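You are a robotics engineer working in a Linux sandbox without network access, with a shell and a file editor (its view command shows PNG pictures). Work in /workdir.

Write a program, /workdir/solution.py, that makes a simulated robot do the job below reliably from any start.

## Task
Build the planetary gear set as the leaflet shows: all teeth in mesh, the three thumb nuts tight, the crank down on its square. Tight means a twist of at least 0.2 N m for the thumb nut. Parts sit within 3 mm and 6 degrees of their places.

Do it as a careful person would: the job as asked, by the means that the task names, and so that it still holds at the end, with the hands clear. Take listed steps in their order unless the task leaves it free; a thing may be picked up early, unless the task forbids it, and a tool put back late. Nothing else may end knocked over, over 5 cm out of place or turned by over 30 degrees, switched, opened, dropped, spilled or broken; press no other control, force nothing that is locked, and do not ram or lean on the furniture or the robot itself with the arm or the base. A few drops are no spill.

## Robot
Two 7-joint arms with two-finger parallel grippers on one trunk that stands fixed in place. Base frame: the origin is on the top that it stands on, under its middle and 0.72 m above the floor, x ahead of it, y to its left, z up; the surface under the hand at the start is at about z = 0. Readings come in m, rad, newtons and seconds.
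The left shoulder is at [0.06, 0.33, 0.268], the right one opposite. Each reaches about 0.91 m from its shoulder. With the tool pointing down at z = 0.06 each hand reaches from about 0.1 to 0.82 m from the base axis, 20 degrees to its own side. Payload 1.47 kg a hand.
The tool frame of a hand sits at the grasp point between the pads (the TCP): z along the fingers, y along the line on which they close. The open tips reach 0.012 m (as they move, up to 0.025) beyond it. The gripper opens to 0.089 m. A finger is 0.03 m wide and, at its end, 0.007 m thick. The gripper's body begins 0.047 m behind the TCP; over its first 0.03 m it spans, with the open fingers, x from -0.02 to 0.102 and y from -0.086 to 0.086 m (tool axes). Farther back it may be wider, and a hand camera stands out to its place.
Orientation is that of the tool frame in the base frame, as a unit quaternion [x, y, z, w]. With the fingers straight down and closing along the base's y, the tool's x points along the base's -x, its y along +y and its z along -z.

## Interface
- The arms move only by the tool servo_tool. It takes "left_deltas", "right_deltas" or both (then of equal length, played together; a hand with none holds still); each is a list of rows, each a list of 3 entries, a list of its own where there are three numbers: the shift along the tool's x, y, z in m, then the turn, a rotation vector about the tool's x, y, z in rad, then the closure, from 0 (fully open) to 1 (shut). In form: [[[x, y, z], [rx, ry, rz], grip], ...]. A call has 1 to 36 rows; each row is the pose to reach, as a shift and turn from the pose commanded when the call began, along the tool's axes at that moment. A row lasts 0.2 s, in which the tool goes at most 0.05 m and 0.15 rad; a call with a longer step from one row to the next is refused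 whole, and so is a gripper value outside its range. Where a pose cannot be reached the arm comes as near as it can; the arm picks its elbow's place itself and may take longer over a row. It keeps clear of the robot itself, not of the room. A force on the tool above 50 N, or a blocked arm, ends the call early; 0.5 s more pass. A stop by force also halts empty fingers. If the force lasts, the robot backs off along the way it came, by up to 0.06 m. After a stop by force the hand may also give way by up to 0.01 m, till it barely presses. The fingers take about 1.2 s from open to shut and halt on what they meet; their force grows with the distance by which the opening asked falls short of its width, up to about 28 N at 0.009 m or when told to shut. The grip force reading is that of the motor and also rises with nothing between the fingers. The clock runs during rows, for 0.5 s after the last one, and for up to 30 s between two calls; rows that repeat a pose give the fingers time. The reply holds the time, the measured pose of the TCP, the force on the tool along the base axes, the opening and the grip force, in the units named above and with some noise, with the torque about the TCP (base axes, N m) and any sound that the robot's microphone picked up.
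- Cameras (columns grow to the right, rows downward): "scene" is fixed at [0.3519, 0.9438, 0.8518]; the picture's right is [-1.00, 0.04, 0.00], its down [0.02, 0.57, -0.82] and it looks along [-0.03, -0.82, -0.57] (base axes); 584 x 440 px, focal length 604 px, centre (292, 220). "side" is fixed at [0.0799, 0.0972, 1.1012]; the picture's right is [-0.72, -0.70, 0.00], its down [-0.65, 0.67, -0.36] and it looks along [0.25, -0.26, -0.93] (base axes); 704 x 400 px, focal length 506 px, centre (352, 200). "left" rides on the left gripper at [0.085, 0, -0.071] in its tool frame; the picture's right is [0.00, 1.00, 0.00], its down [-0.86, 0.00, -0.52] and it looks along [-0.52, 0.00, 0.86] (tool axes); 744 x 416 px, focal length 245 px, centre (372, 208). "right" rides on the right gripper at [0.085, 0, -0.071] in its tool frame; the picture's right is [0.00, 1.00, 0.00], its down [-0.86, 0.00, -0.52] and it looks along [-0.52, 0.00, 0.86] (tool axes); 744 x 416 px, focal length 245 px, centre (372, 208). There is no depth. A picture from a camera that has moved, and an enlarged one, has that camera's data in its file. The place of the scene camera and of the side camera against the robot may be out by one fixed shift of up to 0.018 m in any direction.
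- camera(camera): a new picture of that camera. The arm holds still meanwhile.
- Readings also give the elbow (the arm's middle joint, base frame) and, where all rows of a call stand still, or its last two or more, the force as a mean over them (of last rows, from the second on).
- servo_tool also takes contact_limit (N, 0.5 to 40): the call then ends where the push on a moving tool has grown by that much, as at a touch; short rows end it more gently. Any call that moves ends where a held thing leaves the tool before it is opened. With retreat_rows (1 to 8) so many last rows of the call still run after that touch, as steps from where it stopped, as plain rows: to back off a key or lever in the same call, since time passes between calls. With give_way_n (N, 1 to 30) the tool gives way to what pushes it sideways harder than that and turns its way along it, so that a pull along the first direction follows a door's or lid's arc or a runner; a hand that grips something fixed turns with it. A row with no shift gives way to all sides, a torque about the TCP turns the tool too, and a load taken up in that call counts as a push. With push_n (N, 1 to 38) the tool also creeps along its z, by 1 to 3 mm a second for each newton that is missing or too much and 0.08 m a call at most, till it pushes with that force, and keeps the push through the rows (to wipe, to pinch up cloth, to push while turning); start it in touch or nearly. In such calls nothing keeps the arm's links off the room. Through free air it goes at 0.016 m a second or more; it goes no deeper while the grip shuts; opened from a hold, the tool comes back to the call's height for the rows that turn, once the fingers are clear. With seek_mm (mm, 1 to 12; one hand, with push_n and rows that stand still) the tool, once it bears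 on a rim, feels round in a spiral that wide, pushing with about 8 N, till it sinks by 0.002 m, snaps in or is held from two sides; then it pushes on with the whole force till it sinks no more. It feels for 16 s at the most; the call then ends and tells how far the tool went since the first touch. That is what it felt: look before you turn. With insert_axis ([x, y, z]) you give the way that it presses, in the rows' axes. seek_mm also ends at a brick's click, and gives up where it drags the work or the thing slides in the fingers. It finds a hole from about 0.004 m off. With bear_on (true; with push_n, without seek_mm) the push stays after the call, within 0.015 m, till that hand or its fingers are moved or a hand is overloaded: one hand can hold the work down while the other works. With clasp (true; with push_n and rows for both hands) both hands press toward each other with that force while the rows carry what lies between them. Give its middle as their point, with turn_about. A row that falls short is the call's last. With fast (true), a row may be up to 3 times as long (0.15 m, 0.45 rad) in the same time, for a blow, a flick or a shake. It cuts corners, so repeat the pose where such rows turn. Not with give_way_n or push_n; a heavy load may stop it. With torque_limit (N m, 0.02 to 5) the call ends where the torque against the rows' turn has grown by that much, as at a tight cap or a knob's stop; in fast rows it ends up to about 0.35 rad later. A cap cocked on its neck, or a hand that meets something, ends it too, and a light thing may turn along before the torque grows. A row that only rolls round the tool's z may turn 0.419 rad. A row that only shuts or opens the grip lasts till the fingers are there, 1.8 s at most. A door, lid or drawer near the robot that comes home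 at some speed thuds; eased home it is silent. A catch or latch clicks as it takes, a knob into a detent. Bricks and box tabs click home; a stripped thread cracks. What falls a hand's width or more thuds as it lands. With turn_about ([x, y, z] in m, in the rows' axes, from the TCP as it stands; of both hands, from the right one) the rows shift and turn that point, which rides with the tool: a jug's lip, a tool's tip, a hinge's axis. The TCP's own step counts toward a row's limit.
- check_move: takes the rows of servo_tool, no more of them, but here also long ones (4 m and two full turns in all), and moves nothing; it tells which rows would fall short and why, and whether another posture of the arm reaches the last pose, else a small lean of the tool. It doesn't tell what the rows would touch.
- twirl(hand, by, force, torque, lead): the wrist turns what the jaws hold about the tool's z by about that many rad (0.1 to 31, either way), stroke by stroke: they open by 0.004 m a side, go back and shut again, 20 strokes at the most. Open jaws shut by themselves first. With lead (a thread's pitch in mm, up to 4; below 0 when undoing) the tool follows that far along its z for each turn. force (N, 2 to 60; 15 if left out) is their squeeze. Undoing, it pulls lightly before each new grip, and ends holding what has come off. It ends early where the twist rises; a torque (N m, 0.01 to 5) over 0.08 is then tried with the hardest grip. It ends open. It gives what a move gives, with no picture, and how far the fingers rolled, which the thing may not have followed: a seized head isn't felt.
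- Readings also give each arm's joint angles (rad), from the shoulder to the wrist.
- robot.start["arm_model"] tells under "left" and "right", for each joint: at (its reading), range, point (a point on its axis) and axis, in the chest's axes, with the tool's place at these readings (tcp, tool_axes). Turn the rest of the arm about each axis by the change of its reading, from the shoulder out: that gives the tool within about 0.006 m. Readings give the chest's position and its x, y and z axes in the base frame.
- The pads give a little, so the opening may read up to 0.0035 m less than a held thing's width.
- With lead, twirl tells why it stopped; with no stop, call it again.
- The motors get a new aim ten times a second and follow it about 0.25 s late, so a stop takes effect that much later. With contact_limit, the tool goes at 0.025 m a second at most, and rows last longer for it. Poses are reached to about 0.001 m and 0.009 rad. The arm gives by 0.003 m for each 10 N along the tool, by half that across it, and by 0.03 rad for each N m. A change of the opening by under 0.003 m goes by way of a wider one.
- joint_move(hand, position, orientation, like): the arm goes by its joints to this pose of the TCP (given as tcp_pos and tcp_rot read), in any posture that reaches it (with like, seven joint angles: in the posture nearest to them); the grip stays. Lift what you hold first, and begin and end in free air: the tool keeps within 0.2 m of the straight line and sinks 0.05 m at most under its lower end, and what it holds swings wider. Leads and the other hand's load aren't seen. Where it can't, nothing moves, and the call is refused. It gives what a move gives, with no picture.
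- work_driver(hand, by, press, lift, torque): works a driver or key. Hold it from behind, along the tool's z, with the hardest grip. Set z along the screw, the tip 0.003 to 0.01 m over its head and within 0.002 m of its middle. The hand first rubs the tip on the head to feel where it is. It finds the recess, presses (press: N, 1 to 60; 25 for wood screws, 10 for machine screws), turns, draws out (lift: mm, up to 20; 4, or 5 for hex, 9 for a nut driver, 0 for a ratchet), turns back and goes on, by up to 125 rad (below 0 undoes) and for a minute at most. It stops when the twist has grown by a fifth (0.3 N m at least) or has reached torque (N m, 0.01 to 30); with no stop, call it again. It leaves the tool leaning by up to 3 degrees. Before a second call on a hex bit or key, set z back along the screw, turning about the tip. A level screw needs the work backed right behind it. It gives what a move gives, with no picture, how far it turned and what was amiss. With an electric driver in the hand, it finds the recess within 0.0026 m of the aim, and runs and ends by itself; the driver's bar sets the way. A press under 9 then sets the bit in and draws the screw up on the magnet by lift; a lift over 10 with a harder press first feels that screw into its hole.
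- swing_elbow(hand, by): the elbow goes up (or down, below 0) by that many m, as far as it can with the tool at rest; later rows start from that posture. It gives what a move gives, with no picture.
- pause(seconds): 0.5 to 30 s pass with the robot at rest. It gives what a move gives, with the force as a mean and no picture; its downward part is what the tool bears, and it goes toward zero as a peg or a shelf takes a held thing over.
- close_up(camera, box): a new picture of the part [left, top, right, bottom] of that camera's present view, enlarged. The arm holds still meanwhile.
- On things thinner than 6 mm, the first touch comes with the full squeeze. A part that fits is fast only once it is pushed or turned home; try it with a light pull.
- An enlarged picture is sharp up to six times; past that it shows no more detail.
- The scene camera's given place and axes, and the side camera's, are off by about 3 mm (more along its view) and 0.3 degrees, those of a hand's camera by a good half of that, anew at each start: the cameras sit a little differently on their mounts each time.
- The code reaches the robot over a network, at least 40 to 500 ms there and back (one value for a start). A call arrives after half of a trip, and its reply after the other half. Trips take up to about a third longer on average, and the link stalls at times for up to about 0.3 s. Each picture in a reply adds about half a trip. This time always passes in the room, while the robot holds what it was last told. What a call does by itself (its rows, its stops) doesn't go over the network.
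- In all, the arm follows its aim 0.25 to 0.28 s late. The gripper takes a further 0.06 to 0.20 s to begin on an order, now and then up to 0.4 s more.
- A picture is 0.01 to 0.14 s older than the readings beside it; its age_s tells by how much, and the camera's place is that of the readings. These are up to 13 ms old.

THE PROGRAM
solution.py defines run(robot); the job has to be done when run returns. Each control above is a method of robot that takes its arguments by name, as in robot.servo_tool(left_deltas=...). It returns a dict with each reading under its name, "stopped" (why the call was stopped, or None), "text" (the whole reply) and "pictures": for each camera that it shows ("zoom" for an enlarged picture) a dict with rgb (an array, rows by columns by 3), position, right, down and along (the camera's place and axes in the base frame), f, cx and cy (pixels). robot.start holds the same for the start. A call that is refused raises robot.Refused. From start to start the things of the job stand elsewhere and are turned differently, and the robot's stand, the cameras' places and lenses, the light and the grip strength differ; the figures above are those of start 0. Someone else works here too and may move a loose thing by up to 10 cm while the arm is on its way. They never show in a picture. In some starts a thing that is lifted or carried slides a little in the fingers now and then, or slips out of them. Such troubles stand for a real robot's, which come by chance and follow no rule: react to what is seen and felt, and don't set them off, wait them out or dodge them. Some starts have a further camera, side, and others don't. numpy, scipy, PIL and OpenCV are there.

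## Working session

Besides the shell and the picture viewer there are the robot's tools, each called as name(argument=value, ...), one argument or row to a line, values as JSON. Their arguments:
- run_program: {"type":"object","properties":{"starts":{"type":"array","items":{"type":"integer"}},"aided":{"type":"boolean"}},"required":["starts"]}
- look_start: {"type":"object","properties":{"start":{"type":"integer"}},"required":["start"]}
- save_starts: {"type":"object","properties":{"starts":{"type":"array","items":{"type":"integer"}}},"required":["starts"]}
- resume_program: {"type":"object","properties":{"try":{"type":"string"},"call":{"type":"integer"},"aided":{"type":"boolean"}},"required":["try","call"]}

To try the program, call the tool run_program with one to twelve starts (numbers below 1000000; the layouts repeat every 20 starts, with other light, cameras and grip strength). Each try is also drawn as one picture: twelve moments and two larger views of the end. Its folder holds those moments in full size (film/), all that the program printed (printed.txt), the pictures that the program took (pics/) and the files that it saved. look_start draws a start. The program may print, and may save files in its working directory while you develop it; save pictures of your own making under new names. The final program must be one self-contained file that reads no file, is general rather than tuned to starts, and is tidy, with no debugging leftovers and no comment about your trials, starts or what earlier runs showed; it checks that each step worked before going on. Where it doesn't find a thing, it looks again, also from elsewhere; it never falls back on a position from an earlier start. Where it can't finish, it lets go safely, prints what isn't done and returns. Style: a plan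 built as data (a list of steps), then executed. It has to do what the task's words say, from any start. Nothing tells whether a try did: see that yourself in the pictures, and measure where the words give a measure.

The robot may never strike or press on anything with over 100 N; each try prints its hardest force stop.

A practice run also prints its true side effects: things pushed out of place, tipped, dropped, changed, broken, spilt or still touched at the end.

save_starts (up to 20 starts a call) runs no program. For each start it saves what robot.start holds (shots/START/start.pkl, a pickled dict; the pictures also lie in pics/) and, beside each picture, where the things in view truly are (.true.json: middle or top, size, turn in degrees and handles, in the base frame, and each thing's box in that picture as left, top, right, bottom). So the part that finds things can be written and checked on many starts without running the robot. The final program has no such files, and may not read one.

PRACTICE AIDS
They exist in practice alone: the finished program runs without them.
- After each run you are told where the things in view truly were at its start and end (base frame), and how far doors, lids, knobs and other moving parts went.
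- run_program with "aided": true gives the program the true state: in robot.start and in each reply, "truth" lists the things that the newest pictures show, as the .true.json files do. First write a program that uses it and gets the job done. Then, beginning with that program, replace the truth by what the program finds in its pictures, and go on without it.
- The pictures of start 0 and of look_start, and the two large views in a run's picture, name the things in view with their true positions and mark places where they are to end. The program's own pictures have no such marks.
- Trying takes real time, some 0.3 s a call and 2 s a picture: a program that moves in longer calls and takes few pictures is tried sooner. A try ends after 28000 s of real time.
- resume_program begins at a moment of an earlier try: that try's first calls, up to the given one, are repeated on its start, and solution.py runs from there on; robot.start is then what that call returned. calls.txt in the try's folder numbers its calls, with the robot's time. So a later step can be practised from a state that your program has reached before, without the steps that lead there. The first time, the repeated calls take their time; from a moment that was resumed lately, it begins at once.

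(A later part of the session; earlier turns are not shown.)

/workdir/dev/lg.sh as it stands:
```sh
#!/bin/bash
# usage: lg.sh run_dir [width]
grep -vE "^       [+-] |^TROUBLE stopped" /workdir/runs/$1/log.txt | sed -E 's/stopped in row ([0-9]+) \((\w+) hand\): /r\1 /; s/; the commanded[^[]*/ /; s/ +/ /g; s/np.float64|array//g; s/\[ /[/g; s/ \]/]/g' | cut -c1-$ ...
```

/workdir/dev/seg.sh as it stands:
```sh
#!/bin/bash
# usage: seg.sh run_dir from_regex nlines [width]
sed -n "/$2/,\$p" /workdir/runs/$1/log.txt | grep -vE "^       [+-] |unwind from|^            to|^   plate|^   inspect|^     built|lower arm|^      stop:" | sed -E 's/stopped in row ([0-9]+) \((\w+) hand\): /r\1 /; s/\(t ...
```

run_program(
  starts=[6,7,8,9,10,11,12,13],
  aided=true,
)

```text
start 6: the program ran to its end; ended at 1718 s after 744 calls; force stops 0; side effects: none; picture: runs/022_start6/film.png
truly, at the start (base frame, m): flanged bush middle [0.295, 0.095, 0.018], turned -38.0 degrees; flanged bush middle [0.218, 0.079, 0.018], turned 178.0 degrees; flanged bush middle [0.207, -0.039, 0.018], turned -8.0 degrees; flanged bush middle [0.199, 0.178, 0.018], turned 125.0 degrees; sun gear middle [0.517, -0.444, 0.033], turned -179.0 degrees; planet gear middle [0.388, -0.422, 0.016], turned 170.0 degrees; planet gear middle [0.317, -0.295, 0.016], turned -49.0 degrees; planet gear middle [0.517, -0.339, 0.016], turned -9.0 degrees; ring gear middle [0.452, 0.217, 0.012], turned -95.0 degrees; gear bridge middle [0.511, -0.219, 0.008], turned -60.0 degrees; crank middle [0.229, -0.149, 0.025], turned 57.0 degrees; thumb nut middle [0.254, -0.062, 0.011], turned -2.0 degrees; thumb nut middle [0.519, 0.074, 0.011], turned -56.0 degrees; thumb nut middle [0.143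, -0.264, 0.011], turned -128.0 degrees; scrap tray middle [0.391, 0.435, 0.018], turned -90.0 degrees; gear set leaflet middle [0.665, -0.04, 0.133], turned -90.0 degrees
truly, at the end (base frame, m): flanged bush middle [0.406, -0.04, 0.028], turned -38.0 degrees; flanged bush middle [0.382, 0.002, 0.028], turned -161.0 degrees; flanged bush middle [0.454, -0.04, 0.028], turned 151.0 degrees; flanged bush middle [0.382, -0.081, 0.028], turned 95.0 degrees; sun gear middle [0.406, -0.04, 0.046], turned -31.0 degrees; planet gear middle [0.382, -0.081, 0.029], turned -135.0 degrees; planet gear middle [0.454, -0.04, 0.029], turned -45.0 degrees; planet gear middle [0.382, 0.002, 0.029], turned 103.0 degrees; ring gear middle [0.406, -0.039, 0.022], turned 140.0 degrees; gear bridge middle [0.418, -0.039, 0.054], turned -90.0 degrees; crank middle [0.402, -0.038, 0.088], turned 149.0 degrees; thumb nut middle [0.382, 0.002, 0.063], turned 23.0 degrees; thumb nut middle [0.454, -0.04, 0.063], turned -137.0 degrees; thumb nut middle [0.382, -0.081, 0.063], turned -122.0 degrees; lower arm middle [0.311, -0.709, 0.067], turned -90.0 degrees; arm turret middle [0.186, -0.701, 0.028], turned -90.0 degrees
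bush on stud 1: dropped
bush on stud 1: no hand could get at the bush
sun gear on the middle bush: dropped
crank down on the square: dropped
The gear set is built.

start 7: the program ran to its end; ended at 1002 s after 543 calls; force stops 0; side effects: none; picture: runs/022_start7/film.png
truly, at the start (base frame, m): flanged bush middle [0.241, -0.054, 0.018], turned 159.0 degrees; flanged bush middle [0.236, 0.238, 0.018], turned 124.0 degrees; flanged bush middle [0.28, -0.171, 0.018], turned 149.0 degrees; flanged bush middle [0.158, -0.085, 0.018], turned 151.0 degrees; sun gear middle [0.371, -0.281, 0.033], turned 146.0 degrees; planet gear middle [0.229, -0.273, 0.016], turned 81.0 degrees; planet gear middle [0.134, -0.217, 0.016], turned 125.0 degrees; planet gear middle [0.411, -0.522, 0.016], turned -176.0 degrees; ring gear middle [0.421, 0.101, 0.012], turned 9.0 degrees; gear bridge middle [0.511, -0.319, 0.008], turned -60.0 degrees; crank middle [0.69, -0.442, 0.025], turned -140.0 degrees; thumb nut middle [0.265, 0.027, 0.011], turned -71.0 degrees; thumb nut middle [0.299, -0.313, 0.011], turned -147.0 degrees; thumb nut middle [0.384, -0.4, 0.011], turned -40.0 degrees; gear set leaflet middle [0.67, -0.16, 0.133], turned -90.0 degrees; lower arm middle [0.311, -0.809, 0.067], turned -90.0 degrees
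truly, at the end (base frame, m): flanged bush middle [0.454, -0.14, 0.028], turned 172.0 degrees; flanged bush middle [0.382, -0.181, 0.028], turned 2.0 degrees; flanged bush middle [0.406, -0.14, 0.028], turned 99.0 degrees; flanged bush middle [0.382, -0.099, 0.028], turned -173.0 degrees; sun gear middle [0.406, -0.14, 0.046], turned 166.0 degrees; planet gear middle [0.382, -0.181, 0.029], turned -31.0 degrees; planet gear middle [0.382, -0.099, 0.029], turned 148.0 degrees; planet gear middle [0.455, -0.14, 0.029], turned -150.0 degrees; ring gear middle [0.407, -0.14, 0.022], turned -6.0 degrees; gear bridge middle [0.418, -0.139, 0.054], turned -90.0 degrees; crank middle [0.69, -0.442, 0.025], turned -140.0 degrees; thumb nut middle [0.454, -0.14, 0.063], turned -141.0 degrees; thumb nut middle [0.299, -0.313, 0.011], turned -147.0 degrees; thumb nut middle [0.382, -0.098, 0.069], turned 119.0 degrees; lower arm middle [0.311, -0.809, 0.067], turned -90.0 degrees; arm turret middle [0.186, -0.801, 0.028], turned -90.0 degrees
bush on stud 3: dropped
planet gear 3 in mesh: dropped
thumb nut on stud 2: dropped
The gear set is built.

start 8: the program ran to its end; ended at 816 s after 406 calls; force stops 0; side effects: none; picture: runs/022_start8/film.png
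truly, at the start (base frame, m): flanged bush middle [0.181, 0.263, 0.018], turned 148.0 degrees; flanged bush middle [0.301, 0.241, 0.018], turned 67.0 degrees; flanged bush middle [0.237, 0.287, 0.018], turned -9.0 degrees; flanged bush middle [0.307, 0.351, 0.018], turned 13.0 degrees; sun gear middle [0.215, 0.089, 0.033], turned 55.0 degrees; planet gear middle [0.362, -0.235, 0.016], turned -113.0 degrees; planet gear middle [0.384, -0.142, 0.016], turned -83.0 degrees; planet gear middle [0.285, -0.13, 0.016], turned -74.0 degrees; ring gear middle [0.458, 0.266, 0.012], turned -86.0 degrees; gear bridge middle [0.509, -0.216, 0.008], turned -82.0 degrees; crank middle [0.422, -0.39, 0.025], turned -158.0 degrees; thumb nut middle [0.204, -0.065, 0.011], turned -150.0 degrees; thumb nut middle [0.14, 0.191, 0.011], turned 167.0 degrees; thumb nut middle [0.257, -0.022, 0.011], turned 94.0 degrees; gear set leaflet middle [0.665, 0.01, 0.133], turned -90.0 degrees; scrap tray middle [0.391, 0.485, 0.018], turned -90.0 degrees
truly, at the end (base frame, m): flanged bush middle [0.221, -0.211, 0.018], turned 0.0 degrees; flanged bush middle [0.454, 0.01, 0.028], turned 52.0 degrees; flanged bush middle [0.382, 0.052, 0.028], turned 34.0 degrees; flanged bush middle [0.406, 0.01, 0.028], turned 13.0 degrees; sun gear middle [0.22, 0.091, 0.033], turned 54.0 degrees; planet gear middle [0.362, -0.235, 0.016], turned -113.0 degrees; planet gear middle [0.384, -0.142, 0.016], turned -83.0 degrees; planet gear middle [0.285, -0.13, 0.016], turned -74.0 degrees; ring gear middle [0.458, 0.266, 0.012], turned -86.0 degrees; gear bridge middle [0.509, -0.216, 0.008], turned -82.0 degrees; crank middle [0.422, -0.39, 0.025], turned -158.0 degrees; thumb nut middle [0.204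, -0.065, 0.011], turned -150.0 degrees; thumb nut middle [0.14, 0.191, 0.011], turned 167.0 degrees; thumb nut middle [0.257, -0.022, 0.011], turned 94.0 degrees; lower arm middle [0.311, -0.659, 0.067], turned -90.0 degrees; arm turret middle [0.186, -0.651, 0.028], turned -90.0 degrees
bush on stud 2: the bush is no longer there
bush on stud 3: dropped
bush on stud 3: no hand could get at the bush
bush on stud 3: the bush did not come down on the mat
bush on stud 3: the bush did not come down on the mat
bush on stud 3: the bush did not come down on the mat
bush on stud 3: the bush did not come down on the mat
bush on stud 3: the bush did not come down on the mat
bush on stud 3: the bush did not come down on the mat
bush on stud 3: the bush did not come down on the mat
bush on stud 3: the bush did not come down on the mat
Stopped: 10 tries have failed. Not done: bush on stud 3, sun gear on the middle bush, planet gear 1 in mesh, planet gear 2 in mesh, planet gear 3 in mesh, ring gear in mesh, bridge on the studs, thumb nut on stud 1, thumb nut 1 tight, thumb nut on stud 2, thumb nut 2 tight, thumb nut on stud 3, thumb nut 3 tight, crank down on the square.

start 9: the program ran to its end; ended at 2839 s after 1490 calls; force stops 2, the hardest at 53 N; side effects: none; picture: runs/022_start9/film.png
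truly, at the start (base frame, m): flanged bush middle [0.281, 0.293, 0.018], turned -62.0 degrees; flanged bush middle [0.265, 0.017, 0.018], turned -93.0 degrees; flanged bush middle [0.169, 0.351, 0.018], turned 64.0 degrees; flanged bush middle [0.202, 0.205, 0.018], turned -3.0 degrees; sun gear middle [0.324, -0.114, 0.033], turned -26.0 degrees; planet gear middle [0.259, -0.261, 0.016], turned -90.0 degrees; planet gear middle [0.655, -0.244, 0.016], turned 39.0 degrees; planet gear middle [0.175, -0.036, 0.016], turned -57.0 degrees; ring gear middle [0.407, 0.27, 0.012], turned -88.0 degrees; gear bridge middle [0.481, -0.119, 0.008], turned -64.0 degrees; crank middle [0.389, -0.293, 0.025], turned -114.0 degrees; thumb nut middle [0.399, 0.401, 0.011], turned 161.0 degrees; thumb nut middle [0.534, 0.088, 0.011], turned 117.0 degrees; thumb nut middle [0.207, -0.119, 0.011], turned 141.0 degrees; gear set leaflet middle [0.67, 0.05, 0.133], turned -91.0 degrees
truly, at the end (base frame, m): flanged bush middle [0.454, 0.061, 0.028], turned -78.0 degrees; flanged bush middle [0.406, 0.06, 0.028], turned -55.0 degrees; flanged bush middle [0.382, 0.018, 0.028], turned -20.0 degrees; flanged bush middle [0.382, 0.101, 0.028], turned -119.0 degrees; sun gear middle [0.407, 0.06, 0.046], turned -34.0 degrees; planet gear middle [0.382, 0.101, 0.029], turned -66.0 degrees; planet gear middle [0.382, 0.017, 0.029], turned 141.0 degrees; planet gear middle [0.454, 0.061, 0.029], turned -4.0 degrees; ring gear middle [0.405, 0.061, 0.022], turned -116.0 degrees; gear bridge middle [0.393, 0.046, 0.063], turned -30.0 degrees; crank middle [0.389, -0.293, 0.025], turned -114.0 degrees; thumb nut middle [0.399, 0.401, 0.011], turned 161.0 degrees; thumb nut middle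 [0.53, 0.09, 0.011], turned 117.0 degrees; thumb nut middle [0.207, -0.119, 0.011], turned 141.0 degrees; new module middle [0.266, 0.565, 0.016], turned -90.0 degrees; gear set leaflet middle [0.669, 0.029, 0.133], turned -93.0 degrees
bush on stud 2: dropped
bush on stud 2: no hand could get at the bush
bush on stud 2: stopped in row 7 (right hand): the held thing left the tool; the commanded pose is now the measured one
sun gear on the middle bush: dropped
bridge on the studs: dropped
bridge on the studs: no bridge was found
bridge on the studs: no hand could get at the bridge
bridge on the studs: the bridge is no longer there
bridge on the studs: the bridge is no longer there
bridge on the studs: stopped in row 21 (left hand): the force on the tool passed its limit at 53 N (the readings are from after the stop); the commanded pose is now the measured one
bridge on the studs: no hand could get at the bridge
bridge on the studs: stopped in row 11 (right hand): the force on the tool changed by as much as was asked; the commanded pose now lies on the row's line, as far along as the tool got
bridge on the studs: stopped in row 22 (left hand): the force on the tool passed its limit at 50 N (the readings are from after the stop); the commanded pose is now the measured one
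bridge on the studs: the bridge is no longer there
Stopped: 10 tries have failed. Not done: bridge on the studs.

start 10: the program ran to its end; ended at 1290 s after 643 calls; force stops 0; side effects: none; picture: runs/022_start10/film.png
truly, at the start (base frame, m): flanged bush middle [0.215, 0.394, 0.018], turned 90.0 degrees; flanged bush middle [0.424, 0.08, 0.018], turned 152.0 degrees; flanged bush middle [0.076, 0.026, 0.018], turned -13.0 degrees; flanged bush middle [0.151, 0.155, 0.018], turned -96.0 degrees; sun gear middle [0.079, -0.088, 0.033], turned -124.0 degrees; planet gear middle [0.094, -0.183, 0.016], turned 2.0 degrees; planet gear middle [0.256, -0.277, 0.016], turned -90.0 degrees; planet gear middle [0.48, -0.345, 0.016], turned -171.0 degrees; ring gear middle [0.314, 0.236, 0.012], turned -83.0 degrees; gear bridge middle [0.411, -0.169, 0.008], turned -60.0 degrees; crank middle [0.292, -0.189, 0.025], turned 46.0 degrees; thumb nut middle [0.198, -0.102, 0.011], turned -52.0 degrees; thumb nut middle [0.188, -0.196, 0.011], turned 117.0 degrees; thumb nut middle [0.413, -0.057, 0.011], turned -175.0 degrees; gear set leaflet middle [0.565, 0.01, 0.133], turned -90.0 degrees
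truly, at the end (base frame, m): flanged bush middle [0.282, -0.032, 0.028], turned -10.0 degrees; flanged bush middle [0.354, 0.01, 0.028], turned 127.0 degrees; flanged bush middle [0.282, 0.052, 0.028], turned -80.0 degrees; sun gear middle [0.306, 0.01, 0.046], turned -90.0 degrees; planet gear middle [0.354, 0.009, 0.029], turned 45.0 degrees; planet gear middle [0.282, 0.052, 0.029], turned -75.0 degrees; planet gear middle [0.282, -0.031, 0.029], turned 165.0 degrees; ring gear middle [0.306, 0.009, 0.022], turned -110.0 degrees; gear bridge middle [0.318, 0.01, 0.054], turned -90.0 degrees; crank middle [0.292, -0.188, 0.025], turned 47.0 degrees; thumb nut middle [0.198, -0.102, 0.011], turned -52.0 degrees; thumb nut middle [0.188, -0.196, 0.011], turned 117.0 degrees; thumb nut middle [0.413, -0.057, 0.011], turned -175.0 degrees; lower arm middle [0.211, -0.659, 0.067], turned -90.0 degrees; gear set leaflet middle [0.565, 0.01, 0.133], turned -90.0 degrees; arm turret middle [0.086, -0.651, 0.028], turned -90.0 degrees
bush on stud 3: dropped
planet gear 3 in mesh: dropped
planet gear 3 in mesh: the arm fell short
bridge on the studs: dropped
The gear set is built.

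start 11: the program ran to its end; ended at 1757 s after 720 calls; force stops 0; side effects: none; picture: runs/022_start11/film.png
truly, at the start (base frame, m): flanged bush middle [0.142, 0.133, 0.018], turned -16.0 degrees; flanged bush middle [0.208, -0.01, 0.018], turned 87.0 degrees; flanged bush middle [0.099, 0.037, 0.018], turned -14.0 degrees; flanged bush middle [0.138, 0.199, 0.018], turned -35.0 degrees; sun gear middle [0.246, -0.109, 0.033], turned -22.0 degrees; planet gear middle [0.208, -0.229, 0.016], turned -60.0 degrees; planet gear middle [0.347, -0.324, 0.016], turned 48.0 degrees; planet gear middle [0.487, -0.205, 0.016], turned -136.0 degrees; ring gear middle [0.374, 0.202, 0.012], turned 104.0 degrees; gear bridge middle [0.586, -0.379, 0.008], turned -3.0 degrees; crank middle [0.453, -0.425, 0.025], turned -90.0 degrees; thumb nut middle [0.236, 0.134, 0.011], turned 97.0 degrees; thumb nut middle [0.145, -0.124, 0.011], turned -34.0 degrees; thumb nut middle [0.202, 0.04, 0.011], turned 5.0 degrees; gear set leaflet middle [0.665, -0.04, 0.133], turned -90.0 degrees
truly, at the end (base frame, m): flanged bush middle [0.382, 0.002, 0.028], turned -82.0 degrees; flanged bush middle [0.406, -0.039, 0.028], turned 96.0 degrees; flanged bush middle [0.454, -0.04, 0.028], turned -7.0 degrees; flanged bush middle [0.382, -0.081, 0.028], turned -84.0 degrees; sun gear middle [0.406, -0.04, 0.046], turned -31.0 degrees; planet gear middle [0.382, 0.002, 0.029], turned -45.0 degrees; planet gear middle [0.383, -0.081, 0.029], turned 106.0 degrees; planet gear middle [0.454, -0.041, 0.029], turned -15.0 degrees; ring gear middle [0.406, -0.04, 0.022], turned 80.0 degrees; gear bridge middle [0.4, -0.029, 0.054], turned 30.0 degrees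; crank middle [0.403, -0.037, 0.088], turned 149.0 degrees; thumb nut middle [0.382, 0.002, 0.063], turned 105.0 degrees; thumb nut middle [0.382, -0.081, 0.063], turned -85.0 degrees; thumb nut middle [0.454, -0.04, 0.063], turned -75.0 degrees; lower arm middle [0.311, -0.709, 0.067], turned -90.0 degrees; arm turret middle [0.186, -0.701, 0.028], turned -90.0 degrees
bush on stud 2: dropped
planet gear 1 in mesh: dropped
crank down on the square: dropped
The gear set is built.

start 12: the program ran to its end; ended at 1281 s after 654 calls; force stops 0; side effects: none; picture: runs/022_start12/film.png
truly, at the start (base frame, m): flanged bush middle [0.239, -0.069, 0.018], turned 60.0 degrees; flanged bush middle [0.115, 0.062, 0.018], turned -54.0 degrees; flanged bush middle [0.136, -0.122, 0.018], turned 67.0 degrees; flanged bush middle [0.278, -0.173, 0.018], turned 156.0 degrees; sun gear middle [0.347, -0.352, 0.033], turned -82.0 degrees; planet gear middle [0.235, -0.323, 0.016], turned -38.0 degrees; planet gear middle [0.247, -0.422, 0.016], turned -127.0 degrees; planet gear middle [0.207, -0.179, 0.016], turned 85.0 degrees; ring gear middle [0.431, 0.075, 0.012], turned -102.0 degrees; gear bridge middle [0.468, -0.346, 0.008], turned -38.0 degrees; crank middle [0.453, -0.476, 0.025], turned -160.0 degrees; thumb nut middle [0.16, 0.151, 0.011], turned -169.0 degrees; thumb nut middle [0.19, -0.005, 0.011], turned -138.0 degrees; thumb nut middle [0.369, -0.543, 0.011], turned -58.0 degrees; gear set leaflet middle [0.665, -0.14, 0.133], turned -90.0 degrees; lower arm middle [0.311, -0.809, 0.067], turned -90.0 degrees
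truly, at the end (base frame, m): flanged bush middle [0.406, -0.14, 0.028], turned 111.0 degrees; flanged bush middle [0.454, -0.14, 0.028], turned 22.0 degrees; flanged bush middle [0.382, -0.098, 0.028], turned -66.0 degrees; flanged bush middle [0.382, -0.182, 0.028], turned -173.0 degrees; sun gear middle [0.406, -0.14, 0.046], turned -61.0 degrees; planet gear middle [0.382, -0.098, 0.029], turned -45.0 degrees; planet gear middle [0.383, -0.182, 0.029], turned -104.0 degrees; planet gear middle [0.455, -0.14, 0.029], turned 165.0 degrees; ring gear middle [0.407, -0.141, 0.022], turned -150.0 degrees; gear bridge middle [0.4, -0.13, 0.054], turned 30.0 degrees; crank middle [0.453, -0.476, 0.025], turned -160.0 degrees; thumb nut middle [0.16, 0.151, 0.011], turned -169.0 degrees; thumb nut middle [0.19, -0.005, 0.011], turned -138.0 degrees; thumb nut middle [0.369, -0.543, 0.011], turned -58.0 degrees; gear set leaflet middle [0.665, -0.14, 0.133], turned -90.0 degrees
bush on stud 2: dropped
bush on stud 2: no hand could get at the bush
planet gear 3 in mesh: dropped
bridge on the studs: dropped
The gear set is built.

start 13: the program ran to its end; ended at 1776 s after 744 calls; force stops 0; side effects: none; picture: runs/022_start13/film.png
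truly, at the start (base frame, m): flanged bush middle [0.261, 0.074, 0.018], turned -177.0 degrees; flanged bush middle [0.273, -0.04, 0.018], turned -24.0 degrees; flanged bush middle [0.303, 0.302, 0.018], turned 126.0 degrees; flanged bush middle [0.524, -0.043, 0.018], turned 110.0 degrees; sun gear middle [0.165, -0.034, 0.033], turned -40.0 degrees; planet gear middle [0.344, -0.449, 0.016], turned -156.0 degrees; planet gear middle [0.264, -0.359, 0.016], turned -178.0 degrees; planet gear middle [0.416, -0.23, 0.016], turned 143.0 degrees; ring gear middle [0.426, 0.179, 0.012], turned -88.0 degrees; gear bridge middle [0.189, -0.171, 0.008], turned 49.0 degrees; crank middle [0.559, -0.377, 0.025], turned 43.0 degrees; thumb nut middle [0.119, 0.23, 0.011], turned 152.0 degrees; thumb nut middle [0.057, 0.069, 0.011], turned -59.0 degrees; thumb nut middle [0.249, 0.123, 0.011], turned -83.0 degrees
truly, at the end (base frame, m): flanged bush middle [0.406, -0.039, 0.028], turned -172.0 degrees; flanged bush middle [0.382, 0.002, 0.028], turned 67.0 degrees; flanged bush middle [0.382, -0.082, 0.028], turned 33.0 degrees; flanged bush middle [0.454, -0.04, 0.028], turned -98.0 degrees; sun gear middle [0.406, -0.04, 0.046], turned -20.0 degrees; planet gear middle [0.382, 0.003, 0.029], turned -27.0 degrees; planet gear middle [0.382, -0.082, 0.029], turned 153.0 degrees; planet gear middle [0.455, -0.04, 0.029], turned 122.0 degrees; ring gear middle [0.407, -0.04, 0.022], turned -114.0 degrees; gear bridge middle [0.399, -0.03, 0.054], turned 30.0 degrees; crank middle [0.402, -0.039, 0.088], turned 160.0 degrees; thumb nut middle [0.382, -0.081, 0.063], turned -140.0 degrees; thumb nut middle [0.382, 0.002, 0.063], turned -171.0 degrees; thumb nut middle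 [0.454, -0.04, 0.063], turned -72.0 degrees; lower arm middle [0.311, -0.709, 0.067], turned -90.0 degrees; arm turret middle [0.186, -0.701, 0.028], turned -90.0 degrees
bush on stud 2: dropped
bush on stud 2: the bush did not come down on the mat
bush on stud 2: the bush did not come down on the mat
bush on stud 2: the bush did not come down on the mat
bush on stud 2: the bush did not come down on the mat
planet gear 3 in mesh: dropped
crank down on the square: dropped
The gear set is built.
```

```bash
cd /workdir; grep -c LEANT runs/022*/log.txt | tr '\n' ' '; echo; dev/seg.sh 022_start8 "STEP bush on stud 3" 70 150 | grep -v "^ check" | sed -n '8,34p'; echo; dev/lg.sh 022_start13 140 | grep -B3 "did not come down" | grep "set down"; grep -h "shoved" runs/022*/log.txt | sed -E 's/ +/ /g'
```

```text
runs/022_start10/log.txt:4 runs/022_start11/log.txt:0 runs/022_start12/log.txt:0 runs/022_start13/log.txt:0 runs/022_start6/log.txt:0 runs/022_start7/log.txt:0 runs/022_start8/log.txt:22 runs/022_start9/log.txt:0 
 approach right [307.2 190.2 35.3 0. 0. -120.] 0.1 13.9 18 [0]
 seen [306.5 190.3 0. 0. 0. -0.] 0.7 [(([307., 190., 0., 0.]), (0.37))]
 close [306.5 190.7 0. 0. 0. 0.0] [-0.0 0.4 0.1] 0.9 272
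 gripped [-0. -0.0 0.5 -0.0 -0.3 0.0] 12.6 [0.2, -0.2, 0.8] 27.3
DROPPED plate bush [402.9 62.] 0.0
TROUBLE dropped 390.8 [401.4 60.5 130.8 -0.0 0.2 -151.5] 0.0
 stock ['bush']
 located bush [415.9 65.3 20.2 -27.3 93.1 -46.1] 97.1 0.7 662 2.475
 stock []
 TRUTH flanged bush [432. 70. 19.] 98 109.0
 shoved [467.9 61.0 37.6 0. 0. 165.] [424.4 72.6 37.6 0. 0. 165.] [424.7 72.8 37.9 0. 0. 164.8]
TROUBLE no hand could get at the bush 490.6 [426.5 72.1 127.8 -0.0 -0.1 164.8] 0.0
 stock ['bush']
 located bush [392.7 64.7 22.4 -85.6 55.3 -112.4] 101.9 0.6 633 2.154
 stock []
 TRUTH flanged bush [402. 79. 19.] 99 151.0
 approach left [409.2 90.3 40.0 -28.8 18.6 -122.8] 6.1 13.9 18 [1]
 seen [393.6 66.7 22.4 -86.0 54.7 -112.0] 0.6 []
 close [392.6 65.1 22.4 -85.6 55.2 -112.4] [-0.9 -1.6 -6.7] 0.7 266
 gripped [0.2 0.3 0.5 -0.1 -0.0 -0.3] 12.6 [0.4, -0.2, 0.2] 27.3
 in hand [-0.7 0.3 -0.] [0.2 3.5 -0.6] 0.9 130
 LEANT 411]
the left wrist leant on something, up to 57 N
chest position: [0.0002, -0.0, 0.2]
chest axes: [[1.0, 0.0, 0.0], [0.0, 1.0, 0.0], [0.0, 0.0, 1.0]]
hardest press of base, trunk or arm so far: 56 [0.0695, 0.0749, 0.4]
 set down [208.8 -213.0 34.5 0.4 -0.6 100.1] [208.7 -189.3 61.2 -63.4 -0.6 89.9] 34.1 12.6

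 set down [324.02 -197.28 27.05 12.98 8.34 108.33] [316.5 -184.5 54.3 -54.61 -31.59 120.19] 24.096 12.9
 set down [322.92 -194.29 26.42 13.74 7.41 107.88] [315.1 -181.2 52.9 -54.48 -31.5 120.08] 23.502 12.9
 set down [323.86 -194.59 23.31 13.49 7.79 107.81] [316.1 -181.5 49.9 -54.63 -31.2 119.96] 20.41 12.9
 set down [325.87 -195.18 21.48 13.67 7.65 108.17] [317.9 -181.9 48. -54.55 -31.83 120.31] 18.455 12.9
 shoved [ 466.35 -101.89 37.7 0. 0. -150. ] [ 488.85 -140.86 37.7 0. 0. -150. ] [ 488.2 -142.2 37.6 0.14 -0.08 -150.09]
 shoved [ 413.55 -96.71 37.42 0. 0. -165. ] [ 404.49 -62.9 37.42 0. 0. -165. ] [ 404.9 -62.6 37.5 -0.13 0.1 -164.94]
 shoved [467.9 61.01 37.65 0. 0. 165. ] [424.43 72.66 37.65 0. 0. 165. ] [424.7 72.8 37.9 0. 0. 164.83]
 shoved [367.88 75.76 38.22 0. 0. 30. ] [382.88 49.78 38.22 0. 0. 30. ] [380.1 47.8 37.4 0.14 -0.08 30.13]
```

```bash
cd /workdir && dev/seg.sh 022_start9 "STEP bridge" 150 160 | grep -v "^ check\|^ stock\|guess" | head -64
```

```text
STEP bridge on the studs 1117.6
 approach right [471.5 -123.9 31.4 0. 0. -153.4] 0.5 38 18 [0]
 seen [471.4 -124.1 -0. 0. 0. 26.5] 0.7 [(([471., -124., 0., 0.]), (0.37))]
 close [471.4 -124.2 -0. 0. 0. 26.5] [0.0 -0.0 -0.4] 0.7 497
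 gripped [0.0 -0.3 0.3 0.0 -0.3 -0.4] 38.2 [0.8, 0.6, 0.1] 27.4
DROPPED plate bridge [392.9 47.9] 0.0
TROUBLE dropped 1145.0 [391.7 49.7 130.9 0.8 -0.2 -134.3] 0.0
 located bridge [414.9 33.6 68.3 33.3 -65.0 43.4] 73.1 0.2 1389 1.362
 located bridge [412.2 50.2 59.5 -98.0 -22.8 175.5] 100.7 0.1 1433 1.397
 located bridge [408.7 47.4 46.7 -93.1 -59.8 -98.7] 110.7 0.2 1040 1.355
 located bridge [396.0 67.4 64.5 31.0 -76.8 -111.7] 82.9 0.2 1345 1.419
 TRUTH gear bridge [393. 46. 63.] 73 -30.0
TROUBLE no bridge was found 1411.8 [410.7 264.6 348.5 0.0 0.1 168.6] 88.8
 located bridge [394.7 64.9 60.7 22.7 -67.0 -21.1] 70.8 0.2 1164 1.313
 located bridge [665.0 272.4 110.6 104.4 28.4 -101.0] 108.2 0.3 629 0.976
 TRUTH gear bridge [393. 46. 63.] 73 -30.0
TROUBLE no hand could get at the bridge 1525.9 [682. 307.3 161.1 0.3 0.2 67.1] 0.0
 located bridge [531.8 60.4 26.9 27.1 64.1 1.] 69.6 0.1 1385 2.267
 located bridge [503.5 -60.9 57.2 0.0 98.3 -33.0] 98.3 0.1 1499 2.33
 located bridge [527.6 71.1 48.6 23.3 70.6 -137.8] 74.4 0.2 1459 1.891
 located bridge [537.5 95.4 41.4 25.1 72.0 -75.1] 76.3 0.4 1066 2.013
 TRUTH gear bridge [393. 46. 63.] 73 -30.0
 approach right [563.7 83.1 63.0 16.0 16.2 -14.4] 7.9 38 18 [0]
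 seen [539.9 93.0 41.4 29.4 70.4 -78.6] 0.1 []
TROUBLE the bridge is no longer there 1739.8 [583.1 63.1 124.4 15.8 15.6 -14.7] 55.8
 located bridge [520.7 -64.3 30.2 11.0 45.8 -26.4] 47.1 0.3 824 1.611
 located bridge [539.9 -83.7 36.0 6.0 93.5 -40.8] 93.7 0.1 1536 2.041
 located bridge [540.2 33.7 32.8 12.2 64.5 -66.5] 65.6 0.6 1041 1.902
 TRUTH gear bridge [393. 46. 63.] 73 -30.0
 approach right [560.9 26.5 59.7 10.6 -1.0 -5.8] 7.4 38 18 [0]
 seen [540.5 35.3 32.8 12.1 64.5 -66.4] 0.2 []
TROUBLE the bridge is no longer there 1938.5 [558.5 16.2 119.4 10.5 -0.9 -5.9] 56.0
 located bridge [521.1 -67.6 27.7 5.5 45.0 -54.1] 45.3 0.3 680 1.506
 TRUTH gear bridge [393. 46. 63.] 73 -30.0
TROUBLE r21 the force on the tool passed its limit at 53 N [660.5 286.2 163.5 -0.5 -1.9 62.8] 88.8
 located bridge [545.3 88.7 35.3 -33.0 -93.5 -144.0] 99.2 0.3 1208 2.005
```

```bash
cd /workdir && grep "^   stock" runs/022_start9/log.txt | head -1 | sed -E 's/ +/ /g'; grep -B2 "passed its limit" runs/022_start9/log.txt | grep -v "^TROUBLE\|^--\|^       [+-]" | sed -E 's/ +/ /g; s/stopped in.*measured one//' | cut -c1-200; grep -A4 -B3 LEANT runs/022_start10/log.txt | grep -v "chest\|^       [+-]" | sed -E 's/ +/ /g' | cut -c1-170 | head -24; grep -n "guess bridge" runs/022_start9/log.txt | sed -E 's/ +/ /g' | cut -d' ' -f4-8 | tr '\n' ' ' | cut -c1-1200
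```

```text
 stock [405.07 58.27 0. 0. 0. 0.26] [572.38 48.83 0. 0. 0. -1.03] [526.73 682.69 0. 0. 0. 0.09] []
 guess bridge [716.12 332.34 107.07 9.54 41.17 -33.7 ] 1.0
 stop:  [660.5 286.2 163.5 -0.55 -1.95 62.83] [-6.1, 3.0, 3.9] 0.089
 TRUTH gear bridge [393. 46. 63.] 73 -30.0
 TRUTH lower arm [ 311. -609. 67.] 3 -90.0
 located bridge [532.68 58.84 29.93 24.51 58.14 -75.62] 63.097 0.146 1566 2.105
 guess bridge [722.58 331.93 97.62 13.78 35.61 65.54] 0.817
 stop:  [652.4 282. 159.5 0.22 -0.13 64.01] [-4.6, 1.2, 2.3] 0.088
 TRUTH gear bridge [393. 46. 63.] 73 -30.0
 TRUTH lower arm [ 311. -609. 67.] 3 -90.0
 in hand [ 0.89 -0.99 -0.97] [-0.11 0.02 0.56] 0.874 191
 set down [ 425.92 -289.6 -0.4 0.35 0.55 -29.51] [ 437.3 -290.6 39. -0.23 34.55 180. ] -0.561 14.2
 stop: stopped in row 5 (right hand): the arm was blocked (hand on something outside); the commanded pose is now the measured one [ 474.2 -289.7 101.6 -0.15 35.53 -179.88
 LEANT 14]
the right wrist leant on something, up to 54 N
hardest press of base, trunk o [0.2418, -0.296, 0.5015]
 LEANT 89]
the right wrist leant on something, up to 6 N
hardest press of base, trunk or arm so far: 5 [0.0171, -0.3526, 0.559]
--
 in hand [-0.48 -0.41 -0.65] [1.2 0.29 1.3 ] 0.967 298
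 set down [ 367.3 -331.5 -0.13 -2.06 -4.39 -5.69] [ 376.8 -337.7 47.5 25.7 44.66 150.01] -2.395 27.5
 stop: stopped in row 9 (right hand): the arm was blocked (hand on something outside); the commanded pose is now the measured one [ 449.1 -378.4 119.9 26.18 45.3 149.92] 
 LEANT 16]
the right wrist leant on something, up to 55 N
hardest press of base, trunk o [0.288, -0.2967, 0.4523]
 LEANT 89]
the right wrist leant on something, up to 6 N
hardest press of base, trunk or arm so [0.042, -0.402, 0.5566]
[ 77.37 -356.44 51.77 62.98 [ 377.18 45.11 61.54 -107.39 [ 139.73 -327.17 63.61 -14.79 [ 46.74 302.23 52.93 40.55 [403.26 58.63 43.27 6.03 -89.47 [ 98.77 -356.19 50.52 -64.58 [728.67 359.11 92.1 11.13 50.87 [523.7 -74.35 41.39 40.87 -93.14 [532.73 75.11 42.26 16.94 54.25 [ 38.61 307.08 41.12 64.92 [ 533.95 -91.02 34.57 -5.75 [111.33 291.1 92.02 -81.8 23.83 [-19.38 360.48 109.9 26.52 -14.63 [716.12 332.34 107.07 9.54 41.17 [523.47 -77.12 35.89 -35.62 66.03 [ 742.99 353.28 98.48 -31.47 [633.72 282.02 59.81 102.82 10.99 [524.55 -78.4 34.61 36.06 -89.9 [ 546.86 69.28 43.3 -12.93 [400.26 63.67 44.42 -19.37 -74.8 [ 104.43 -353.85 53.23 -71.77 [ 108.03 300.38 48.55 -27.94 [ 393.91 57.22 55.86 33.47 [722.58 331.93 97.62 13.78 35.61 [510.36 -87.86 36.94 -35.64 43.5 [ 106.13 -348.08 65.96 -75.95 [ 23.61 329.17 79.97 69.37 [ 396.64 56.6 43.01 29.98 [ 80.98 -355.7 55.02 53.95 [521.92 -86.18 51.38 10.42 -93.32 
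```

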